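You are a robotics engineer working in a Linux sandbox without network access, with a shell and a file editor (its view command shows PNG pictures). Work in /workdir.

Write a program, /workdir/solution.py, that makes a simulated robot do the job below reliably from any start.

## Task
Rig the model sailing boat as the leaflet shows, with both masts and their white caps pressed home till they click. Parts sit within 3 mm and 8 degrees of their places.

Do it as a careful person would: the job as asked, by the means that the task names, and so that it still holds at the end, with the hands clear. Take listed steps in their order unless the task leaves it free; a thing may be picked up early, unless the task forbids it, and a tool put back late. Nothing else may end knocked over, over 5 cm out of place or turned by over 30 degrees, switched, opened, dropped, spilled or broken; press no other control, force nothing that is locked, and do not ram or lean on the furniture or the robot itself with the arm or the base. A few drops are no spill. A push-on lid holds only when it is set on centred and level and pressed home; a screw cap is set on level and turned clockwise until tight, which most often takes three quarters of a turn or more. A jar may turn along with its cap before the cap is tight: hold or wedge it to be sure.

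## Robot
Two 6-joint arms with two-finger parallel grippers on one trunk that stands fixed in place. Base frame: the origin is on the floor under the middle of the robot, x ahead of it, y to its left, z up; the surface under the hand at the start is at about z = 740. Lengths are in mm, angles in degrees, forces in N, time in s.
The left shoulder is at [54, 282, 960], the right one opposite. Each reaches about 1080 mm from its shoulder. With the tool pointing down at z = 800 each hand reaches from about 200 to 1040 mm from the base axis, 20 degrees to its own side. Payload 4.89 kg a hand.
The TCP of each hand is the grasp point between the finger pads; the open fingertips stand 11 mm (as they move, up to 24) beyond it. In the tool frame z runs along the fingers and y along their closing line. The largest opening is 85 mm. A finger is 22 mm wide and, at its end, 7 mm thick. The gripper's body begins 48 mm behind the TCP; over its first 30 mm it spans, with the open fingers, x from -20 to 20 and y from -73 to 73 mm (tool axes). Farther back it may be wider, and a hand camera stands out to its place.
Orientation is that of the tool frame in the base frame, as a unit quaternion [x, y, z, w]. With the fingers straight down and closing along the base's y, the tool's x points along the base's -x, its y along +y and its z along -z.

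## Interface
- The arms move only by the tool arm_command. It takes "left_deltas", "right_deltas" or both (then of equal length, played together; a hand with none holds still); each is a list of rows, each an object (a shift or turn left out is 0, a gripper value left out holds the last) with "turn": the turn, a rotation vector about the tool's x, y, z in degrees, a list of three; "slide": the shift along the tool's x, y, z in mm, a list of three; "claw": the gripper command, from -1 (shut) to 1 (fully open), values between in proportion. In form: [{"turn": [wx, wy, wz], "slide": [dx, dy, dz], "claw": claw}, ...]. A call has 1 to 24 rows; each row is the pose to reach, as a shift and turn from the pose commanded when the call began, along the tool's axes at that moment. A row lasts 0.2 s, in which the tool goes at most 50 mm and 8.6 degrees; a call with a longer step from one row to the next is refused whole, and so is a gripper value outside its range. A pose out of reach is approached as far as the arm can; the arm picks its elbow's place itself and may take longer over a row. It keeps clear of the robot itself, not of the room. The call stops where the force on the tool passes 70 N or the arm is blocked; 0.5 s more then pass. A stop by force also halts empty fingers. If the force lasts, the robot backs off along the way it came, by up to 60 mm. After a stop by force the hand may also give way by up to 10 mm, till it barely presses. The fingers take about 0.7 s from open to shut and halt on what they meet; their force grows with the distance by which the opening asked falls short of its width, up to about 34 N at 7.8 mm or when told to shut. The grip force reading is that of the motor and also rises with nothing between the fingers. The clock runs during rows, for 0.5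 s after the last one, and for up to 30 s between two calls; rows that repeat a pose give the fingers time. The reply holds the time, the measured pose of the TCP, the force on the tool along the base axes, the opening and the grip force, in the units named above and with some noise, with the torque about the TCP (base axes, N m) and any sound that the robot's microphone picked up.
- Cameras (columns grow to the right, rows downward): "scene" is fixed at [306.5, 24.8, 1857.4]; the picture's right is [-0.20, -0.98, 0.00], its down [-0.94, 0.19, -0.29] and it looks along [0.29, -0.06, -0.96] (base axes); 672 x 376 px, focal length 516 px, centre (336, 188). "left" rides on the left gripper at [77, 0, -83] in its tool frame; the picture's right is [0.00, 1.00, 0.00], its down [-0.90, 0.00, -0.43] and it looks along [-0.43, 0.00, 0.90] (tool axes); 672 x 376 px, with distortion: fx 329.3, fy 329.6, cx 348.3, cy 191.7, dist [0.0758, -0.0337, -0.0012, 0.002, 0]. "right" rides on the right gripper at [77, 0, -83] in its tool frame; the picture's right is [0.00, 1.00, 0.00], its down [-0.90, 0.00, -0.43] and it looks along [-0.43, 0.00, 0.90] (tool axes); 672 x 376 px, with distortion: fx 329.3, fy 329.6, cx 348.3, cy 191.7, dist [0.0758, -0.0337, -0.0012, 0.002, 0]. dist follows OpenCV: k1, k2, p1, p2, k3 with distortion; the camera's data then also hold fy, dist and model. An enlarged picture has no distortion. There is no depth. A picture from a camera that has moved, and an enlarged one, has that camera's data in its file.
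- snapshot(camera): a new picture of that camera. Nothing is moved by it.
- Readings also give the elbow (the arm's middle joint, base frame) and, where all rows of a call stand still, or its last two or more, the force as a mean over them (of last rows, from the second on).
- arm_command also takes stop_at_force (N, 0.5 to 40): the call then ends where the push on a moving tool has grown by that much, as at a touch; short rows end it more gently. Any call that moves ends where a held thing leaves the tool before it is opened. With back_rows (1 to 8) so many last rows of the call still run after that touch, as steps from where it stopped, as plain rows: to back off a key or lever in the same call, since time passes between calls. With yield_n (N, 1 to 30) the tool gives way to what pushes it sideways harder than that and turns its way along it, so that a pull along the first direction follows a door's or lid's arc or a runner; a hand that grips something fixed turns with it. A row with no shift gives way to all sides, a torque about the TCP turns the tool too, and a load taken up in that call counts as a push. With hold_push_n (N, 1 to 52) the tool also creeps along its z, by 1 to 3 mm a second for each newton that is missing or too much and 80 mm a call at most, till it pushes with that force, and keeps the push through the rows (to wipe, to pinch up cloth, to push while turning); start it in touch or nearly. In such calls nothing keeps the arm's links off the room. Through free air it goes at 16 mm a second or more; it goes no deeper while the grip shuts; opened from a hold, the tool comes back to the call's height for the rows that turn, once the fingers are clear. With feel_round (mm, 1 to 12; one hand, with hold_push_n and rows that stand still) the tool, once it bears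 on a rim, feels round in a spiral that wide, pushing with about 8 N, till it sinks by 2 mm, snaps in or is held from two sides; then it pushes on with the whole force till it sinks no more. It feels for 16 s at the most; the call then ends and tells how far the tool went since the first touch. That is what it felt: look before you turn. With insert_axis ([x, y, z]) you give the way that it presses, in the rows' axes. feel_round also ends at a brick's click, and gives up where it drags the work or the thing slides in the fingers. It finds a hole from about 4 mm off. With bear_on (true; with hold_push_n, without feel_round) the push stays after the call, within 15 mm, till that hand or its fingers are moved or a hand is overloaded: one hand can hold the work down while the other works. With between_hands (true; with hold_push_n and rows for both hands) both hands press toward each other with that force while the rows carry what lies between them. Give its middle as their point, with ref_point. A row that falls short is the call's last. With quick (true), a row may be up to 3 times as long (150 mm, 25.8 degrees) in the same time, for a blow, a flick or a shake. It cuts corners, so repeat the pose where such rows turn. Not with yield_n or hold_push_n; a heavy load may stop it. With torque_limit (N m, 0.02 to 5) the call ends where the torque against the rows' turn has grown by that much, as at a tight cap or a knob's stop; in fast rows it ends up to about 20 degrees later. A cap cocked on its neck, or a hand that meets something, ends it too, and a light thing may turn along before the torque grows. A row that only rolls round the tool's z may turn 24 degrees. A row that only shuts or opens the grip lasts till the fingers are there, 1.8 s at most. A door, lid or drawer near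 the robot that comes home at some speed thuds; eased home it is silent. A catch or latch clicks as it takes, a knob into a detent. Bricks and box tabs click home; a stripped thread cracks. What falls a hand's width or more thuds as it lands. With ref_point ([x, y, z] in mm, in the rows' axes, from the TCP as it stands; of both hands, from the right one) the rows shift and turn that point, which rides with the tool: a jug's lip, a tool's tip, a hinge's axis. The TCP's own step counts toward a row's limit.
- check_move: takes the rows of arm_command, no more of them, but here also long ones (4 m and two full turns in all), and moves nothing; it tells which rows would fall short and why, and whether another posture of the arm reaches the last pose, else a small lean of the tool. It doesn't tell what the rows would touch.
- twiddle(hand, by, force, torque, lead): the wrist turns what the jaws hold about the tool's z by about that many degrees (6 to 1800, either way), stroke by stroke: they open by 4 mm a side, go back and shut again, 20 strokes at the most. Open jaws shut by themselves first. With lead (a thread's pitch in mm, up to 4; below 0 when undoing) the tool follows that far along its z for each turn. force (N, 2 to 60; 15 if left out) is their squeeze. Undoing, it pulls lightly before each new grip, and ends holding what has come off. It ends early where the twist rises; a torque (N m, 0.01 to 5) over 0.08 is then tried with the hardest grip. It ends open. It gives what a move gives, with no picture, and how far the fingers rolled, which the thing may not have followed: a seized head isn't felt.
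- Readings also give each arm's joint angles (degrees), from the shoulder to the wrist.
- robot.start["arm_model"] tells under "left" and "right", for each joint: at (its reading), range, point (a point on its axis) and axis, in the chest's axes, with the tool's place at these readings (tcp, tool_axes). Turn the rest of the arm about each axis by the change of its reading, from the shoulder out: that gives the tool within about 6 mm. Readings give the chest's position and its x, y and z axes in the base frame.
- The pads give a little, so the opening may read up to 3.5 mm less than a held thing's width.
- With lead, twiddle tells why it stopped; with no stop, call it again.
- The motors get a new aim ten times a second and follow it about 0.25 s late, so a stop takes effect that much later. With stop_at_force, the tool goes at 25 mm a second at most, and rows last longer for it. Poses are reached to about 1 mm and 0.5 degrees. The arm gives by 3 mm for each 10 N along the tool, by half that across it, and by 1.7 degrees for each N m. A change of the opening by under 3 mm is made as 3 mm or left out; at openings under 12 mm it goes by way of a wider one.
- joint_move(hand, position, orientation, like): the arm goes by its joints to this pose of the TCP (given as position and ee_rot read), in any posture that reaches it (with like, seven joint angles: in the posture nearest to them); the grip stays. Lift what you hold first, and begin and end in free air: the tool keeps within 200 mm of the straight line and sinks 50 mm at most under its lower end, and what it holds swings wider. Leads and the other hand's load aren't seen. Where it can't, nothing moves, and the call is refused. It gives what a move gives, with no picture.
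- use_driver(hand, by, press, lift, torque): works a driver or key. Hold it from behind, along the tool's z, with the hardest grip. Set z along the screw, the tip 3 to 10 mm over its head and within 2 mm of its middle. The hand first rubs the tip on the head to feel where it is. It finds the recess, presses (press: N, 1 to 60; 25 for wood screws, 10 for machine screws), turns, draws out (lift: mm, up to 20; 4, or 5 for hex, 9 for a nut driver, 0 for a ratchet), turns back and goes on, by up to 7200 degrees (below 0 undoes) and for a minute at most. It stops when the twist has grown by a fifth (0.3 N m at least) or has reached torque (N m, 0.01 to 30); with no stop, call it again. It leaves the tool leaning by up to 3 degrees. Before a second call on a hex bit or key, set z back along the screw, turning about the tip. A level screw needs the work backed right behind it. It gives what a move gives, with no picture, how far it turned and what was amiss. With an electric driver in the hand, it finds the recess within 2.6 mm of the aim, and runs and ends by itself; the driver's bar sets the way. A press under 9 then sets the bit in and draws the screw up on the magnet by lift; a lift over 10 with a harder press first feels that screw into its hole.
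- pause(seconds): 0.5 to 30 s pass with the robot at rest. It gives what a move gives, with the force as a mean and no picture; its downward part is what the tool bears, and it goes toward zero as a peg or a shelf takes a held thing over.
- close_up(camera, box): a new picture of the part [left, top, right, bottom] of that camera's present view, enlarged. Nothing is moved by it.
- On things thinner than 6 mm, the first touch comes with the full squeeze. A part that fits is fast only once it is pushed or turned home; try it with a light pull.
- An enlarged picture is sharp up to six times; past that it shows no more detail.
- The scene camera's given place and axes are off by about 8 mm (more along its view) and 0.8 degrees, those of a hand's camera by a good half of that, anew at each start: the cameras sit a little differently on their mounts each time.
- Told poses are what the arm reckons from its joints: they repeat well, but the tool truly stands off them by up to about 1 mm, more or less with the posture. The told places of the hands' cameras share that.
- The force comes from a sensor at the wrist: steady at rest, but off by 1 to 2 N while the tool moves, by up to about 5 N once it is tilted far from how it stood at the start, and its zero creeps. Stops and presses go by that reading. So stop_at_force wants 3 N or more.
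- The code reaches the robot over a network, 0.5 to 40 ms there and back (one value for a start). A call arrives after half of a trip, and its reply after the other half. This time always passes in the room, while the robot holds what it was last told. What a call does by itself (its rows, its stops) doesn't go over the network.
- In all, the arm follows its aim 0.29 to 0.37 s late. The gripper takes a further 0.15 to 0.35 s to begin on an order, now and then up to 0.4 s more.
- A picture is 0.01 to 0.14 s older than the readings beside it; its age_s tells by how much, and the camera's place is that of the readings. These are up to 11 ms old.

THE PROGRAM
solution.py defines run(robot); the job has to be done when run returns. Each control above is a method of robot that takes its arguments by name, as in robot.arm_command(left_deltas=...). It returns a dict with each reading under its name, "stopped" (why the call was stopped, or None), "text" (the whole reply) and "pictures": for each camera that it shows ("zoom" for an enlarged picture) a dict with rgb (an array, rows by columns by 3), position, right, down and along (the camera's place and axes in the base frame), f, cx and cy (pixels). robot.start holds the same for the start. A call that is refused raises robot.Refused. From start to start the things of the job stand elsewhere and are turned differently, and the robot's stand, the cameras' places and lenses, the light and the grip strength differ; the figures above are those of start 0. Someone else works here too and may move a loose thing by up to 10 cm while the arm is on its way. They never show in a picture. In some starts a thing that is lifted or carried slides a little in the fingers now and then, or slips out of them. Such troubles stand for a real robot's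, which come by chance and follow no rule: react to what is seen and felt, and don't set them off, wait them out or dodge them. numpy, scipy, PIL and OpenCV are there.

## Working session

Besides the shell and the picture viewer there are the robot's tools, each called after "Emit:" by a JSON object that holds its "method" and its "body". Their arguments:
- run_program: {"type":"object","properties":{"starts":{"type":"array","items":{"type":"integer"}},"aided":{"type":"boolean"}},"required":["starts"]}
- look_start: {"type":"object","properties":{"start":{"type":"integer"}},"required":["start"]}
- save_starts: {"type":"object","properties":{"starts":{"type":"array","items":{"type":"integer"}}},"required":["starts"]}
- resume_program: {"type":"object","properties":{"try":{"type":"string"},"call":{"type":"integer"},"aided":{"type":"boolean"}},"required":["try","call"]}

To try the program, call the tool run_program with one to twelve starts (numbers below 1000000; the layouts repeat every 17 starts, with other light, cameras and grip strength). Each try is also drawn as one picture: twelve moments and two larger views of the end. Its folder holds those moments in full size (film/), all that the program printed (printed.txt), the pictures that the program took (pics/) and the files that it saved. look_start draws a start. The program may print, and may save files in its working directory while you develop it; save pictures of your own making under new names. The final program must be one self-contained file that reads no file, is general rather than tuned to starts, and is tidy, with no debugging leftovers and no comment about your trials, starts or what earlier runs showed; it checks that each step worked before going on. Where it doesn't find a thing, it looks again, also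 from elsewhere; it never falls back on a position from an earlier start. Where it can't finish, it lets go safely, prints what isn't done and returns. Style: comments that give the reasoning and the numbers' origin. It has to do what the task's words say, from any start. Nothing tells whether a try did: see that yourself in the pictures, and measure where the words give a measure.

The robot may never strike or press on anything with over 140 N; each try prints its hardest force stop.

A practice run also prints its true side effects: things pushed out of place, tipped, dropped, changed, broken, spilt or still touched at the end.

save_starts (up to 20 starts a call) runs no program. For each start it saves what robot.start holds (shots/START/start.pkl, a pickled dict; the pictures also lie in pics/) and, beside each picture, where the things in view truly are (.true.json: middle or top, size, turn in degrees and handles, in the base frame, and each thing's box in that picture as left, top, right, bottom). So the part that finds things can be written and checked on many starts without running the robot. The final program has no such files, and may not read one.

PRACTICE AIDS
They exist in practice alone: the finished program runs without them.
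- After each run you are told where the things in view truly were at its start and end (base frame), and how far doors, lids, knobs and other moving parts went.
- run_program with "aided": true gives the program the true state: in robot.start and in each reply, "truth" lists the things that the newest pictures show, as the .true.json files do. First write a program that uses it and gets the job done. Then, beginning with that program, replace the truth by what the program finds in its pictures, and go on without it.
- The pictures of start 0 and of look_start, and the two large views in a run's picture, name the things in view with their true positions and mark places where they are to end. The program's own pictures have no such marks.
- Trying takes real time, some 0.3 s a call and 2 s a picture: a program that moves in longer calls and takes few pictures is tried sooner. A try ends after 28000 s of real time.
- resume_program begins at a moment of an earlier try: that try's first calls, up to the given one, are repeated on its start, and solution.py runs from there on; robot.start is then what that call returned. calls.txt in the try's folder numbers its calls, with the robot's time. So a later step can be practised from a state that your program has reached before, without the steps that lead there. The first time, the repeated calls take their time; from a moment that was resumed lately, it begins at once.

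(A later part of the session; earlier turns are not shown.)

View /tmp/m.png

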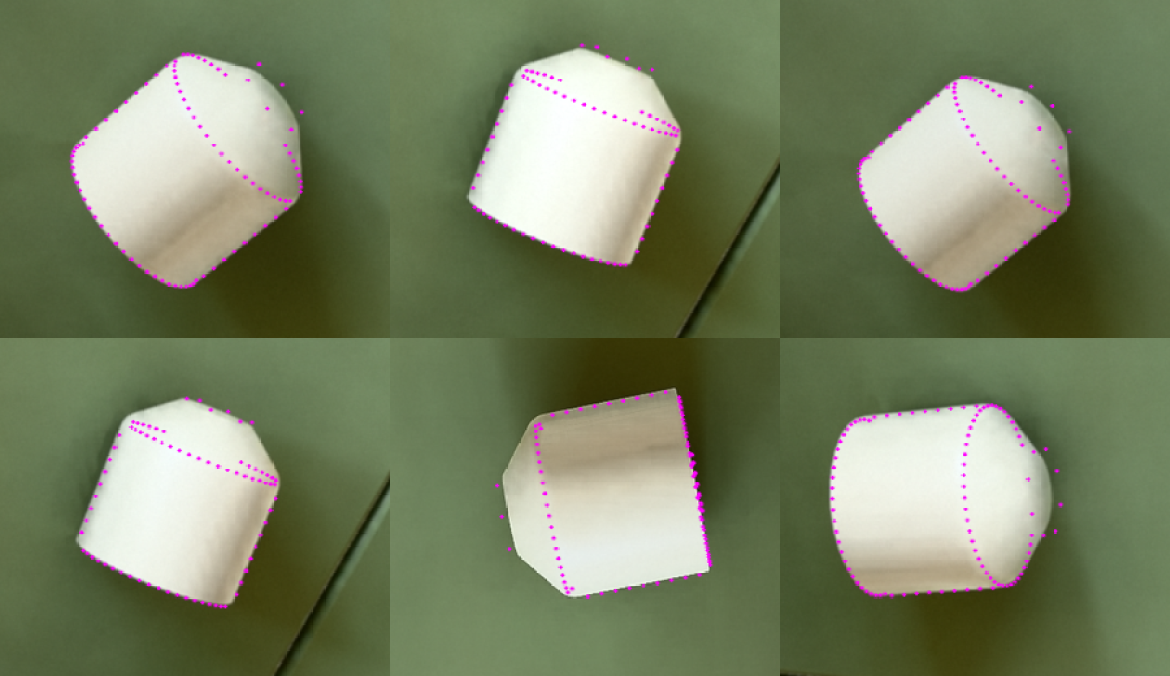

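```bash
cd /workdir/dev && sed -n '/== stock/,/name board done=True/p' ../runs/024_start27/log.txt | grep -v "short\|F by as\|hull \[\|recovered" | cut -c1-140 | head -24; grep -B22 "does not go" ../runs/024_start27/log.txt | grep "plan\|line\|feel" | cut -c1-140| tail -9; echo; sed -n '/== stock/,/name board done=True/p' ../runs/024_start23/log.txt | grep -v "short\|F by as\|hull \[\|recovered" | cut -c1-150 | head -20
```

```text
== stock bias [-0.34 -0.14  0.17] call 71 t=166
 plan name board cost 9 1s left pt [49.  0. 14.] w6 c0 tilt 11  left pt [49.  0. 14.] w6 c0 tilt 6
  cand name board v38-38  [0.77 0.77] [476.9 204.2 774.1] yaw 91.5 tilt 12.8 0.2s
!! #73 advance: the name board is not where it was
  cand name board v42-43  [0.86] [485.8 214.7 767.1] yaw 90.2 tilt 0.1 0.4s
 plan name board cost 8 1s left pt [49.  0. 14.] w6 c0 tilt 0  left pt [49.  0. 14.] w6 c0 tilt 6
  cand name board v44-44  [0.93 0.84] [486.  212.8 769.1] yaw 90.1 tilt 0.1 0.2s
!! #91 advance: the fingers missed the name board
  cand name board v48-49  [0.76 0.68] [483.5 215.4 764.5] yaw 90.4 tilt 9.5 0.4s
 plan name board cost 18 1s left pt [-49.   0.  14.] w6 c0 tilt 10  left pt [-49.   0.  14.] w6 c0 tilt 10
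  cand name board v50-50  [0.89] [482.4 210.9 774.9] yaw 88.8 tilt 13.1 0.2s
!! #106 advance: the name board is not where it was
  cand name board v54-55  [0.83] [483.7 215.1 764.6] yaw 90.2 tilt 9.1 0.3s
 plan name board cost 18 1s left pt [-49.   0.  14.] w6 c0 tilt 9  left pt [-49.   0.  14.] w6 c0 tilt 10
  cand name board v56-56  [0.88 0.83] [482.4 210.  775.9] yaw 88.8 tilt 13.3 0.2s
!! #120 advance: the name board is not where it was
  cand name board v60-61  [0.82 0.73] [483.9 214.9 764.5] yaw 90.2 tilt 11.1 0.3s
 plan name board cost 18 1s left pt [-49.   0.  14.] w6 c0 tilt 11  left pt [-49.   0.  14.] w6 c0 tilt 10
  cand name board v62-62  [0.9] [483.4 213.4 767. ] yaw 90.0 tilt 10.4 0.2s
 picked name board #137 o6.0
  line v63 #140 0.64 miss [-0.7  0.3 31.1] [ 1.3  0.2 35.5] hand [ 0.   0.2  0.6 -0.7 -2.6  0.8]
  line v64 #145 0.58/0.62 miss [ 0.3 -0.6 20.3] [ 0.  -0.8 15.1] hand [-0.7 -0.4 -0.2 -0.7  0.1  1. ]
  line v66 #148 0.72/0.62 miss [-0.1 -0.2 11.3] [ 0.6 -0.2  9.7] hand [-0.6 -0.3 -0.6 -1.2  0.6  1.3]
  line v68 #151 0.64/0.67 miss [-0.   0.2 -1.1] [1.  0.1 2.8] hand [-0.4 -1.  -1.1 -1.1 -1.1  1.1]
  line v249 #547 0.77/0.76 miss [-0.2  0.1 35.6] hand [ 1.4  1.6  0.1  0.1 -1.   0.2]
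  line v251 #550 0.75/0.76 miss [ 0.3 -0.1 30.1] hand [ 1.1  1.4  0.2 -0.  -1.1  0.2]
  line v253 #553 0.78/0.66 miss [0.1 0.6 6.5] hand [ 1.4  1.8  0.1  0.2 -1.1  0.1]
  line v255 #556 0.76/0.65 miss [ 0.1  0.1 14.8] hand [ 1.1  1.4  0.2  0.  -1.   0.2]
  line v257 #559 0.78/0.69 miss [-0.3  0.1 11.8] hand [ 1.4  1.5  0.1  0.2 -1.1  0.1]
  line v259 #562 0.77/0.64 miss [-0.5  0.5  6.9] hand [ 1.4  1.3 -0.1  0.5 -0.9  0.1]
  line v261 #565 0.78/0.55 miss [-0.8  1.5 13.3] hand [ 0.9  1.4  1.2  0.6 -0.1  0. ]
  line v263 #568 0.79/0.63 miss [-0.9  1.1 12.9] hand [ 1.   1.6  0.5  0.8 -0.4 -0.1]
  line v265 #571 0.80/0.60 miss [ 0.3 -1.9  6. ] hand [ 0.4  1.6  1.1  1.  -2.  -0.1]

== stock bias [-0.96  0.2  -0.29] call 72 t=168
 plan name board cost 8 1s right pt [49.  0. 14.] w6 c0 tilt 0  right pt [49.  0. 14.] w6 c0 tilt 6
  cand name board v38-38  [0.91 0.84] [ 766.5 -168.6  773.1] yaw -89.8 tilt 6.7 0.2s
 picked name board #78 o6.1
   #80  [719.5, -185.8, 921.7] F[0.1, -0.5, -0.5] o0.0 the held thing left the tool; the commanded pose is now the 
!! #80 advance: the right arm was stopped on its way
  cand name board v42-43  []  0.4s
  cand name board v42-43 any [0.83 0.81 0.8 ] [ 740.3 -175.5  751.8] yaw -90.0 tilt 79.2 1.8s
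  cand name board v44-45  [0.81] [ 741.6 -175.5  745.3] yaw -90.0 tilt 90.0 0.4s
!! #97 advance: no way was found to grip the name board
  cand name board v49-50  [0.69 0.  ] [ 740.  -175.2  750.7] yaw -90.0 tilt 75.4 0.3s
!! #109 advance: no way was found to grip the name board
  cand name board v54-55  []  0.4s
  cand name board v54-55 any []  1.9s
  cand name board v56-58 any [0.86 0.67 0.75] [ 765.3 -156.6  764.6] yaw -89.7 tilt 0.0 2.7s
  cand name board v59-60  [0.86] [ 765.3 -156.7  763.8] yaw -89.8 tilt 0.0 0.4s
 plan name board cost 8 1s right pt [49.  0. 14.] w6 c0 tilt 0  right pt [49.  0. 14.] w6 c0 tilt 6
  cand name board v61-61  [0.87 0.81 0.81] [ 765.1 -159.   773.9] yaw -89.4 tilt 9.8 0.2s
 picked name board #139 o6.1
  line v62 #142 0.80 miss [ 0.5  1.4 34.1] [ 0.9  1.4 33.2] hand [ 0.4 -0.3 -1.2  0.1 -0.4 -0.1]
```

```bash
cd /workdir && wc -l src/*.py && cat src/a_geometry.py src/b_models.py
```

```text
   108 src/a_geometry.py
   440 src/b_models.py
   319 src/c_vision.py
   152 src/d_arm.py
   252 src/e_scene.py
   267 src/f_looking.py
   233 src/g_planning.py
   220 src/h_handling.py
   213 src/i_job.py
  2204 total
"""Rig the model sailing boat as its leaflet shows.

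The program holds a measured 3-D model of the hull, of the fixtures the kit lies on and of every
part.  It finds them by fitting these models to the hand cameras' pictures, plans each pick and
place against the same models, lines a held part up with its place in one picture that shows both,
lowers it by feel and looks again to see that it sits.  Lengths are in mm, angles in degrees.
"""
import collections
import contextlib
import functools
import heapq
import itertools
import re

import cv2
import numpy as np
from scipy.optimize import least_squares
from scipy.spatial import cKDTree
from scipy.spatial.transform import Rotation

X, Y, Z = np.eye(3)
TABLE = 740.0                           # height of the table top, from the task
DOWN = np.diag([-1.0, 1.0, -1.0])       # tool axes with the fingers straight down
RANDOM = np.random.default_rng(0)


class Trouble(Exception):
    """A step did not work out; the caller looks again and tries anew."""


# ---------------------------------------------------------------------------- geometry

def norm(v):
    return np.linalg.norm(v, axis=-1)


def unit(v):
    v = np.asarray(v, float)
    return v / np.maximum(norm(v), 1e-9)[..., None]


def turn(vector):
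    """Rotation matrix (or a stack of them) of a rotation vector."""
    return Rotation.from_rotvec(np.asarray(vector, float), degrees=True).as_matrix()


def turn_of(R):
    return Rotation.from_matrix(R).as_rotvec(degrees=True)


def round_about(axis, step):
    return turn(np.arange(0, 360, step)[:, None] * axis)


def pose(p=(0, 0, 0), R=np.eye(3)):
    """4 x 4 pose (or a stack of them) from a position and axes."""
    p, R = np.asarray(p, float), np.asarray(R, float)
    T = np.zeros(np.broadcast_shapes(p.shape[:-1], R.shape[:-2]) + (4, 4))
    T[..., :3, :3], T[..., :3, 3], T[..., 3, 3] = R, p, 1
    return T


def nudge(twist):
    """Pose of a shift and a rotation vector, six numbers in all."""
    return pose(twist[:3], turn(twist[3:]))


def twist_of(T):
    return np.concatenate([T[:3, 3], turn_of(T[:3, :3])])


def spot(x, y, z, yaw=0.0):
    return pose((x, y, z), turn(yaw * Z))


def inverse(T):
    return np.linalg.inv(T)


def apply(T, points):
    """Points (n x 3) carried by a pose, or by each of a stack of poses."""
    return np.asarray(points, float) @ np.swapaxes(T[..., :3, :3], -1, -2) + T[..., None, :3, 3]


def shifted(T, by):
    return pose(T[..., :3, 3] + by, T[..., :3, :3])


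def axes_along(z):
    """Some right-handed axes whose third is z."""
    z = unit(z)
    x = unit(np.cross(Y if abs(z[1]) < 0.9 else X, z))
    return np.column_stack([x, np.cross(z, x), z])


def swing(a, b):
    """Rotation vector of the shortest turn that takes direction a to direction b."""
    axis = np.cross(a, b)
    return unit(axis) * np.degrees(np.arctan2(norm(axis), np.sum(a * b, -1)))[..., None]


def angle(a, b):
    return np.degrees(np.arccos(np.clip(np.sum(unit(a) * unit(b), -1), -1, 1)))


def steps(a, b, size):
    """Evenly spaced values from a to b, both included, at most size apart."""
    return np.linspace(a, b, int(np.ceil(np.linalg.norm(np.subtract(b, a)) / size - 1e-9)) + 1)


# ---------------------------------------------------------------------------- models
# All sizes below were measured in enlarged hand-camera pictures of the kit and the gripper.

class Solids:
    """Boxes and cylinders (axis along their z), for telling what hides or touches what."""

    def __init__(self, frames=(), halves=(), rounds=()):
        self.frames = np.array(frames, float).reshape(-1, 4, 4)
        self.halves = np.array(halves, float).reshape(-1, 3)
        self.rounds = np.array(rounds, bool)

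    def __add__(self, other):
        return Solids(np.concatenate([self.frames, other.frames]),
                      np.concatenate([self.halves, other.halves]),
                      np.concatenate([self.rounds, other.rounds]))

    def __getitem__(self, keep):
        return Solids(self.frames[keep], self.halves[keep], self.rounds[keep])

    def at(self, T):
        return Solids(T @ self.frames, self.halves, self.rounds)

    def local(self, points):
        return (points[None] - self.frames[:, None, :3, 3]) @ self.frames[:, :3, :3]

    def corners(self):
        signs = np.array(list(itertools.product((-1, 1), repeat=3)))
        return apply(self.frames, signs * self.halves[:, None])

    def gap(self, points, limit):
        """Least distance from a solid to a point, below zero inside it, and at most limit."""
        if not len(points):
            return limit
        corners = self.corners()
        near = self[((corners.min(1) < points.max(0) + limit) & (corners.max(1) > points.min(0) - limit)).all(1)]
        q, r = near.local(points), near.rounds
        d = abs(q) - near.halves[:, None]
        d[r, :, 0] = np.hypot(q[r, :, 0], q[r, :, 1]) - near.halves[r, :1]
        d[r, :, 1] = -1e3
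        d = d[d.max(-1) < limit]
        return (norm(np.maximum(d, 0)) + np.minimum(d.max(-1), 0)).min(initial=limit)

    def hide(self, points, eye):
        """Which of the points one of the solids hides from the eye."""
        if not len(points):
            return np.zeros(0, bool)
        way = eye - points.mean(0)
        centres = self.frames[:, :3, 3] - points.mean(0)
        aside = norm(centres - np.clip(centres @ way / (way @ way), 0, 1)[:, None] * way)
        near = self[aside < norm(self.halves) + norm(points - points.mean(0)).max()]
        o = near.local(points)
        v = near.local(eye[None]) - o
        v[abs(v) < 1e-9] = 1e-9
        h = np.maximum(near.halves - 0.35, 0.05)[:, None]   # so a solid doesn't hide its own edges
        a, b = (-h - o) / v, (h - o) / v
        enter, leave = np.minimum(a, b).max(-1), np.maximum(a, b).min(-1)
        r = near.rounds
        A, B = (v[r, :, :2] ** 2).sum(-1), (o[r, :, :2] * v[r, :, :2]).sum(-1)
        root = np.sqrt(np.maximum(B * B - A * ((o[r, :, :2] ** 2).sum(-1) - h[r, :, 0] ** 2), 0))
        enter[r], leave[r] = np.maximum(enter[r], (-B - root) / A), np.minimum(leave[r], (root - B) / A)
        return (np.minimum(leave, 1) > np.maximum(enter, 0) + 1e-6).any(0)


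class Model:
    """A rigid thing as solids, edge samples for fitting, and colour probes for searching."""

    def __init__(self, spacing, ups=(Z,)):
        self.spacing = spacing          # between edge samples, and between skin points
        self.ups = np.array(ups)        # the directions that point up when it is at rest
        self.solids = Solids()
        self.edges = np.zeros((0, 7))   # point, tangent and, for a rod's outline, signed radius
        self.probes = {}                # colour name -> points that show it, the main colour first
        self.skin = np.zeros((0, 3))    # points on the surface

    def trace(self, points, tangents, radius=0.0):
        rows = np.column_stack([points, np.broadcast_to(unit(tangents), np.shape(points)),
                                np.full(len(points), radius)])
        self.edges = np.vstack([self.edges, rows])

    def line(self, a, b, radius=0.0):
        a, b = np.asarray(a, float), np.asarray(b, float)
        n = max(3, round(norm(b - a) / self.spacing))
        for r in {radius, -radius}:
            self.trace(a + np.linspace(0, 1, n + 2)[1:-1, None] * (b - a), b - a, r)

    def path(self, points):
            self.line(a, b)

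    def rim(self, centre, length, width):
        signs = np.array([(1, 1, 0), (-1, 1, 0), (-1, -1, 0), (1, -1, 0), (1, 1, 0)])
        self.path(centre + signs * (length / 2, width / 2, 0))

    def circle(self, centre, radius, axis=Z):
        a = np.linspace(0, 2 * np.pi, max(8, round(2.8 * np.pi * radius / self.spacing)), endpoint=False)
        u, v, _ = axes_along(axis).T
        cos, sin = np.cos(a)[:, None], np.sin(a)[:, None]
        self.trace(centre + radius * (cos * u + sin * v), cos * v - sin * u)

    def box(self, centre, size, R=np.eye(3), edges="all"):
        """edges: "all", "upper" (it stands on something) or None."""
        T, half = pose(centre, R), np.array(size) / 2
        self.solids += Solids([T], [half], [False])
        for k, i, j in itertools.product(range(3), (-1, 1), (-1, 1)):
            a, b = np.roll([1, i, j], k) * half, np.roll([-1, i, j], k) * half
            if edges == "all" or edges == "upper" and max(a[2], b[2]) > 0:
                self.line(*apply(T, [a, b]))
        grid = np.stack(np.meshgrid(*[steps(-h, h, self.spacing * 1.4) for h in half]), -1).reshape(-1, 3)
        self.skin = np.vstack([self.skin, apply(T, grid[(abs(grid) > half - 1e-6).any(1)])])

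    def socket(self, top, depth, outer, inner):
        """A block with an oblong hole; top is the middle of its mouth."""
        top, outer, inner = np.array(top, float), np.array(outer), np.array(inner)
        for side in (1, -1):
            x, y = side * (outer + inner) / 4
            self.box(top + (x, 0, -depth / 2), ((outer - inner)[0] / 2, outer[1], depth), edges=None)
            self.box(top + (0, y, -depth / 2), (inner[0], (outer - inner)[1] / 2, depth), edges=None)
            for x in (outer[0] / 2, -outer[0] / 2):
                self.line(top + (x, side * outer[1] / 2, 0), top + (x, side * outer[1] / 2, -depth))
        self.rim(top, *outer)
        self.rim(top, *inner)

    def rod(self, a, b, radius, outline=True):
        a, b = np.asarray(a, float), np.asarray(b, float)
        R = axes_along(b - a)
        self.solids += Solids([pose((a + b) / 2, R)], [(radius, radius, norm(b - a) / 2)], [True])
        if outline:
            self.line(a, b, radius)
        around = np.linspace(0, 2 * np.pi, max(6, round(2 * radius)), endpoint=False)
        ring = radius * np.column_stack([np.cos(around), np.sin(around)]) @ R[:, :2].T
        hoops = (steps(a, b, self.spacing)[:, None] + ring).reshape(-1, 3)
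        self.skin = np.vstack([self.skin, hoops, a + ring[::2] / 2, b + ring[::2] / 2])

    def link(self, a, b, depth, width):
        """A bar from a to b, both in a plane x = const or y = const; depth is across that plane."""
        a, b = np.asarray(a, float), np.asarray(b, float)
        across = X if a[0] == b[0] else Y
        R = np.column_stack([across, np.cross(unit(b - a), across), unit(b - a)])
        self.box((a + b) / 2, (depth, width, norm(b - a)), R, None)

    def paint(self, colour, points):
        self.probes[colour] = np.vstack([self.probes.get(colour, np.zeros((0, 3))), points])

    def marks(self):
        """The model's outermost points."""
        return self.skin[np.unique(np.argmax(self.skin @ COMPASS.T, 0))]

    def middle(self):
        return (self.skin.min(0) + self.skin.max(0)) / 2

    def radius(self):
        return norm(self.marks - self.middle).max()

    def arms(self):
        """How far a typical edge lies from each axis through the middle."""
        squares = np.mean((self.edges[:, :3] - self.middle) ** 2, 0)
        return np.sqrt(squares.sum() - squares)

    def sketch(self):
        """A hundred or so of the edge samples, and which of them show from each COMPASS direction."""
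        edges = RANDOM.permutation(self.edges)[:int(50 + self.radius / 2)]
        eyes = self.middle + 500 * COMPASS
        return edges, np.array([~self.solids.hide(outline(edges, np.eye(4), eye)[0], eye) for eye in eyes])


def patch(xs, ys, zs):
    return np.array(list(itertools.product(xs, ys, zs)), float)


COMPASS = unit([v for v in patch(*[range(-2, 3)] * 3) if abs(v).max() == 2])   # 98 directions all round


# The hull's axes: origin on the table under the middle of its keel, x to the bow, y to port.
GUNWALE = 85.0
STATION = {"orange": -205.0, "green": 65.0, "yellow": 150.0}    # the thwarts, with the steps below
PIN_SPREAD = {"orange": 30.4, "green": 41.3, "yellow": 26.75}   # their pins, off the centre line
POLE_X = 30.0 - 32.0 * np.arange(6)                             # the poles' pins, from forward
RING_X = (-165.0, 108.0)
SLOT_Y, SLOT_FLOOR = -67.2, 20.0
SOLE, STAND = 63.0, 18.0                                        # floor of the hull, top of its stand


def half_beam(x):
    """Middle of the 8 mm wide gunwale."""
    return np.polyval(BEAM, x / 100)


BEAM = np.polyfit(np.array([-239, -179, -119, -59, 1, 61, 121, 181, 229]) / 100,
                  [23.75, 34.72, 42.03, 45.64, 45.68, 41.77, 32.92, 18.65, 2.9], 6)


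def hull_model():
    m = Model(3.5)

    def pin(x, y, top, radius):
        m.rod((x, y, GUNWALE), (x, y, top - 1), radius)
        m.circle((x, y, top - 0.4 * radius), radius)
        m.skin = np.vstack([m.skin, (x, y, top)])

    x, joints = steps(-235, 205, 6), steps(-242, 226, 20)
    for side in (1, -1):
        slope = side * (half_beam(x + 0.5) - half_beam(x - 0.5))
        for off in (4.04, -4.04):
            m.trace(np.column_stack([x, side * (half_beam(x) + off), GUNWALE + 0 * x]),
                    np.column_stack([1 + 0 * x, slope, 0 * x]))
        for a, b in itertools.pairwise([np.array([j, side * half_beam(j), GUNWALE - 13]) for j in joints]):
            along = unit(b - a)
            m.box((a + b) / 2, (norm(b - a), 7.4, 26), np.column_stack([along, np.cross(Z, along), Z]), None)
        for name, station in STATION.items():
            pin(station, side * PIN_SPREAD[name], 97.1, 3)
        for guide in POLE_X + side * 8.8:
            pin(guide, half_beam(guide), 97, 2)
    for a, b in itertools.pairwise(joints[::2]):
        m.box(((a + b) / 2, 0, SOLE - 10), (b - a, 2 * half_beam((a + b) / 2), 20), edges=None)
    m.box((-239, 0, 70), (6, 46, 30), edges=None)               # transom
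    m.box((236, 0, 78), (14, 6, 44), edges=None)                # stem post
    for station in POLE_X:
        pin(station, -half_beam(station), 101.1, 3)
    for station in STATION.values():
        m.socket((station, 0, 72), 10, (21.8, 21.8), (11.8, 11.8))
    for station in RING_X:
        m.circle((station, 0, 71), 14.8)
        m.circle((station, 0, 71), 11.65)
        for R in round_about(Z, 30):
            m.box((station, 0, 67) + 13.2 * R[:, 0], (2.4, 6.6, 8), R, None)
    m.socket((0, SLOT_Y, 28.8), 10.8, (126, 18), (111.8, 7.3))
    m.spacing = 8
    m.box((0, -5.2, 8.7), (339, 149.6, 17.4), edges="upper")
    x = steps(-220, 200, 20)
    for side in (1, 0, -1):
        m.paint("wood", np.column_stack([x, side * half_beam(x) * 0.7, 75 + 0 * x]))
    m.paint("dark", patch(steps(-155, 155, 30), (-68, 58), [STAND]))
    m.paint("table", np.vstack([patch((-290, 280), (-30, 0, 30), [0]), patch((-210, 215), (-75, 75), [0]),
                                patch(steps(-150, 150, 50), (-105, 100), [0])]))
    return m


# The fixtures' axes: origin on the table under the middle of the tray, x toward the leaflet.
# Tray, pole rack and mast holder are screwed down, and the leaflet's easel stands behind them.
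MAST_SOCKETS = ((5, -410), (-135, -410))
OAR_SOCKET = (-245, -410)
SOCKET_TOP, RAIL_TOP, PLATE_TOP = 40.0, 18.0, 8.0
BOARD_REST = (0, -140)
TABLE_X, TABLE_Y = (-560, 300), (-588, 620)


def fixtures_model():
    m = Model(6)
    for x, y, length, width in ((0, 0, 80, 410), (-45, 345, 130, 200), (-123, -400, 294, 70), (-194, -325, 40, 60)):
        m.box((x, y, 3.8), (length, width, 7.6), edges="upper")
        m.paint("wood", patch(x + steps(-0.4 * length, 0.4 * length, 45), y + steps(-0.4 * width, 0.4 * width, 45), [8]))
    m.spacing = 3
    for x, y, length, width in ((17, 120, 8, 150), (-17, 120, 8, 150), (-95, 345, 8, 192), (0, 345, 8, 192),
                                (7, -140, 6.4, 108), (-7, -140, 6.4, 108)):
        m.box((x, y, 13), (length, width, 10), edges="upper")
    for x, y in MAST_SOCKETS + (OAR_SOCKET,):
        m.socket((x, y, SOCKET_TOP), 32, (30, 30), (11, 11))
    m.paint("table", np.vstack([patch([-62], steps(-190, 200, 40), [0]), patch((-135, 45), steps(260, 440, 45), [0]),
                                patch(steps(-100, 20, 40), (225, 470), [0]), patch(steps(-250, 0, 50), [-465], [0]),
                                patch(steps(-140, 20, 40), (-335, -240), [0])]))
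    return m


def easel_model():
    """The leaflet, an A3 sheet, leans back on a foot plate about opposite the tray; the fixtures' axes."""
    m = Model(8)
    sheet = pose((77, 0, 4), turn(-60 * Y))
    m.path(apply(sheet, [(300, -210, 0), (0, -210, 0), (0, 210, 0), (300, 210, 0)]))
    m.box(apply(sheet, [(156, 0, -5)])[0], (312, 424, 10), sheet[:3, :3], None)
    m.box((175, 0, 3), (190, 420, 6), edges=None)
    m.paint("table", patch(steps(90, 210, 30), (-222, 222), [0]))
    return m


def neighbour_model():
    """The next table adjoins the mast holder's end, with its own easel and toy; it is left alone."""
    m = Model(14)
    m.box((-130, -654, 140), (860, 100, 280), edges=None)
    return m


def keg_model():
    m = Model(2, (Z, X))
    m.rod(-13 * Z, 13 * Z, 11)
    m.rod(-18 * Z, 18 * Z, 9.5, outline=False)
    for side in (Z, -Z):
        m.circle(18 * side, 9.5)
        m.circle(8.7 * side, 11.1)      # the black hoops
        m.circle(12.2 * side, 11.1)
    m.paint("brown", np.vstack([patch((-6, 0, 6), (-6, 0, 6), (-16, 0, 16))]))
    return m


def cap_model():
    """Origin in the middle of the open underside; the top is a blunt cone."""
    m = Model(1.5, (Z, X))
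    m.rod(0 * Z, 14 * Z, 9)
    m.rod(12 * Z, 19 * Z, 4.4, outline=False)
    for z, radius in ((0.2, 8.9), (0, 3.3), (14.2, 8.9)):
        m.circle(z * Z, radius)
    m.spacing = 6                       # the top shows only in outline
    m.circle(19 * Z, 4.4)
    m.paint("white", np.vstack([patch((-5, 0, 5), (-5, 0, 5), (4, 11)), patch((-2, 0, 2), (-2, 0, 2), [17])]))
    return m


def board_model():
    m = Model(2.5, (Z, Y, -Y))
    m.box((0, 0, 0), (110, 6, 32))
    m.paint("wood", patch(steps(-50, 50, 12), [0], (-2, 13)))
    return m


def thwart_model(colour):
    m = Model(2.5)
    spread = PIN_SPREAD[colour]
    m.box((0, 0, 0), (25.9, 2 * spread + 15.9, 6.8))
    for z in (3.4, -3.4):
        m.rim((0, 0, z), 11.2, 11.2)
        for y in (spread, -spread):
            m.circle((0, y, z), 3.68)
    m.paint(colour, patch((-10, 10), steps(-spread - 5, spread + 5, 10), [0]))
    return m


def pole_model():
    """Origin in the eye, y along the shaft."""
    m = Model(2.5)
    m.rod(-5.5 * Z, 5.5 * Z, 9)
    for z in (5.5, -5.5):
        m.circle(z * Z, 9)
        m.circle(z * Z, 3.68)
    m.rod(130 * Y, 148 * Y, 5.5)
    m.circle(130 * Y, 5.5, Y)
    m.circle(148 * Y, 5.5, Y)
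    m.spacing = 4
    m.rod(9 * Y, 130 * Y, 5.35)
    m.paint("brown", np.vstack([patch((-2, 2), steps(12, 126, 12), [0]), patch((-6, 6), (-3, 3), [3])]))
    m.paint("white", patch((-2, 2), (134, 139, 144), [0]))
    return m


PEG, PEG_WIDTH = 28.0, 10.0             # the square foot of the masts and of the oar's post


def oar_model():
    """Origin under the post's shoulder, the blade toward -x."""
    m = Model(2.5, (Z, Y, -Y))
    m.box((0, 0, 18), (15.7, 15.7, 36))
    m.box((0, 0, -PEG / 2), (PEG_WIDTH, PEG_WIDTH, PEG))
    loom = pose(22.2 * Z, turn(-13 * Y))
    m.rod(*apply(loom, [28 * X, -80 * X]), 4)
    m.circle(apply(loom, [28 * X])[0], 4, loom[:3, 0])
    m.box(apply(loom, [-108 * X])[0], (44, 2.6, 22), loom[:3, :3], None)
    outline = np.array([(-70, 0, 4), (-92, 0, 12), (-130, 0, 11), (-130, 0, -11), (-92, 0, -12), (-70, 0, -4)])
    for y in (1.3, -1.3):
        m.path(apply(loom, outline + y * Y))
    m.paint("red", apply(loom, patch(steps(-126, -90, 9), [0], (-7, 0, 7))))
    m.paint("wood", patch((-4, 4), (-4, 4), (6, 32)))
    m.paint("dark", apply(loom, patch(list(steps(-66, -14, 9)) + [14, 24], [0], [0])))
    return m


SAIL_TURN = 210.0                       # from the bow to the sails, set by the masts' square feet
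MAST_TOP = {"red": 165.0, "yellow": 135.5}      # shoulder to masthead; a 10 mm brass peg follows


def mast_model(colour):
    """Origin under the collar, z up the mast, x along the sail."""
    top = MAST_TOP[colour]
    tack, clew, peak, throat, stripe = {
        "red": ((6, 28), (124.8, 34), (145.2, 161.1), (6, 133.4), (49.4, 73.6, 67.4, 91.4)),
        "yellow": ((6, 28.5), (81.9, 34.4), (95.2, 131.8), (6, 104.3), (45.3, 63.9, 59.2, 77.6))}[colour]
    m = Model(3, (Y, -Y))
    m.box((0, 0, -PEG / 2), (PEG_WIDTH, PEG_WIDTH, PEG), turn(-SAIL_TURN * Z))
    m.rod(0 * Z, 11 * Z, 7.5)
    m.circle(0 * Z, 7.5)
    m.rod(13 * Z, top * Z, 6)
    m.circle(top * Z, 6)
    m.rod(top * Z, (top + 9.5) * Z, 2.9)
    m.circle((top + 10) * Z, 2)
    tack, clew, peak, throat = corners = np.insert(np.array([tack, clew, peak, throat]), 1, 0, axis=1)
    m.rod((6, 3, 52), peak + 3 * Y, 2, outline=False)           # the sprit
    for t in steps(0.05, 0.95, 0.075):                          # the cloth, strip by strip
        m.link(tack + t * (throat - tack), clew + t * (peak - clew), 1.0, 0.085 * (throat - tack)[2])
    m.spacing = 5
    for y in (0.5, -0.5):
        m.path(corners + y * Y)
        for z0, z1 in (stripe[0::2], stripe[1::2]):
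            m.line((6, y, z0), (clew[0] + (peak - clew)[0] * (z1 - clew[2]) / (peak - clew)[2], y, z1))
    for s in steps(0.08, 0.94, 0.17):
        foot, head = tack + s * (clew - tack), throat + s * (peak - throat)
        x = 6 + s * (clew[0] - 6)
        z = (1 - s) * np.mean(stripe[:2]) + s * np.mean(stripe[2:])
        if colour == "yellow":      # its stripe is the one colour that nothing else has
            m.paint("teal", patch([x], [0], (z - 5, z + 5)))
        m.paint(colour, foot + np.array([0.07, 0.66, 0.8, 0.94])[:, None] * (head - foot))
        if colour == "red":
            m.paint("white", patch([x], [0], (z - 5, z + 5)))
    m.paint("wood", patch([0], [0], steps(-22, top - 4, 14)))
    return m


def fingertip(opening):
    """How far the fingertips stand beyond the TCP; they swing on 57 mm links."""
    return np.sqrt(57.0 ** 2 - (opening / 2 - 4.9) ** 2) - 33.1


CAMERA = pose((77, 0, -83), np.column_stack([Y, turn(-25.5 * Y) @ -X, turn(-25.5 * Y) @ Z]))


@functools.cache
def gripper_model(opening):
    """The gripper in its tool axes; the two pads come first."""
    m = Model(6)
    h, tip = opening / 2, fingertip(opening)
    for s in (1, -1):
        m.box((0, s * (h + 3.3), tip - 18.75), (22, 6.6, 37.5), edges=None)
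    for s in (1, -1):
        m.box((0, s * (h + 10), tip - 24), (15, 7, 36), edges=None)
        m.box((0, s * (h + 8), tip - 47), (27, 14, 16), edges=None)
        m.link((0, s * (h + 13), tip - 43), (0, s * (h + 26), tip - 50.5), 27, 8)
        knuckle = (0, s * (56 + 0.1 * opening), -62 - 0.33 * opening)
        m.link((0, s * (h + 21), tip - 52), knuckle, 27, 20)
        m.link((0, s * (h + 8), tip - 54), (0, s * 13, -80), 38, 14)
        m.link((0, s * 20, -84), np.add(knuckle, (0, 6 * s, -2)), 20, 20)
    m.box((0, 0, -60), (40, 52, 24), edges=None)
    m.box((0, 0, -86), (40, 82, 32), edges=None)
    m.rod(-99 * Z, -290 * Z, 39, outline=False)
    m.box((-45, 0, -102), (26, 30, 42), edges=None)             # cable plug
    m.box((83, 0, -100), (46, 38, 42), edges=None)              # camera, with room for its mount to vary
    m.link((36, 0, -124), (70, 0, -108), 16, 14)
    return m
```

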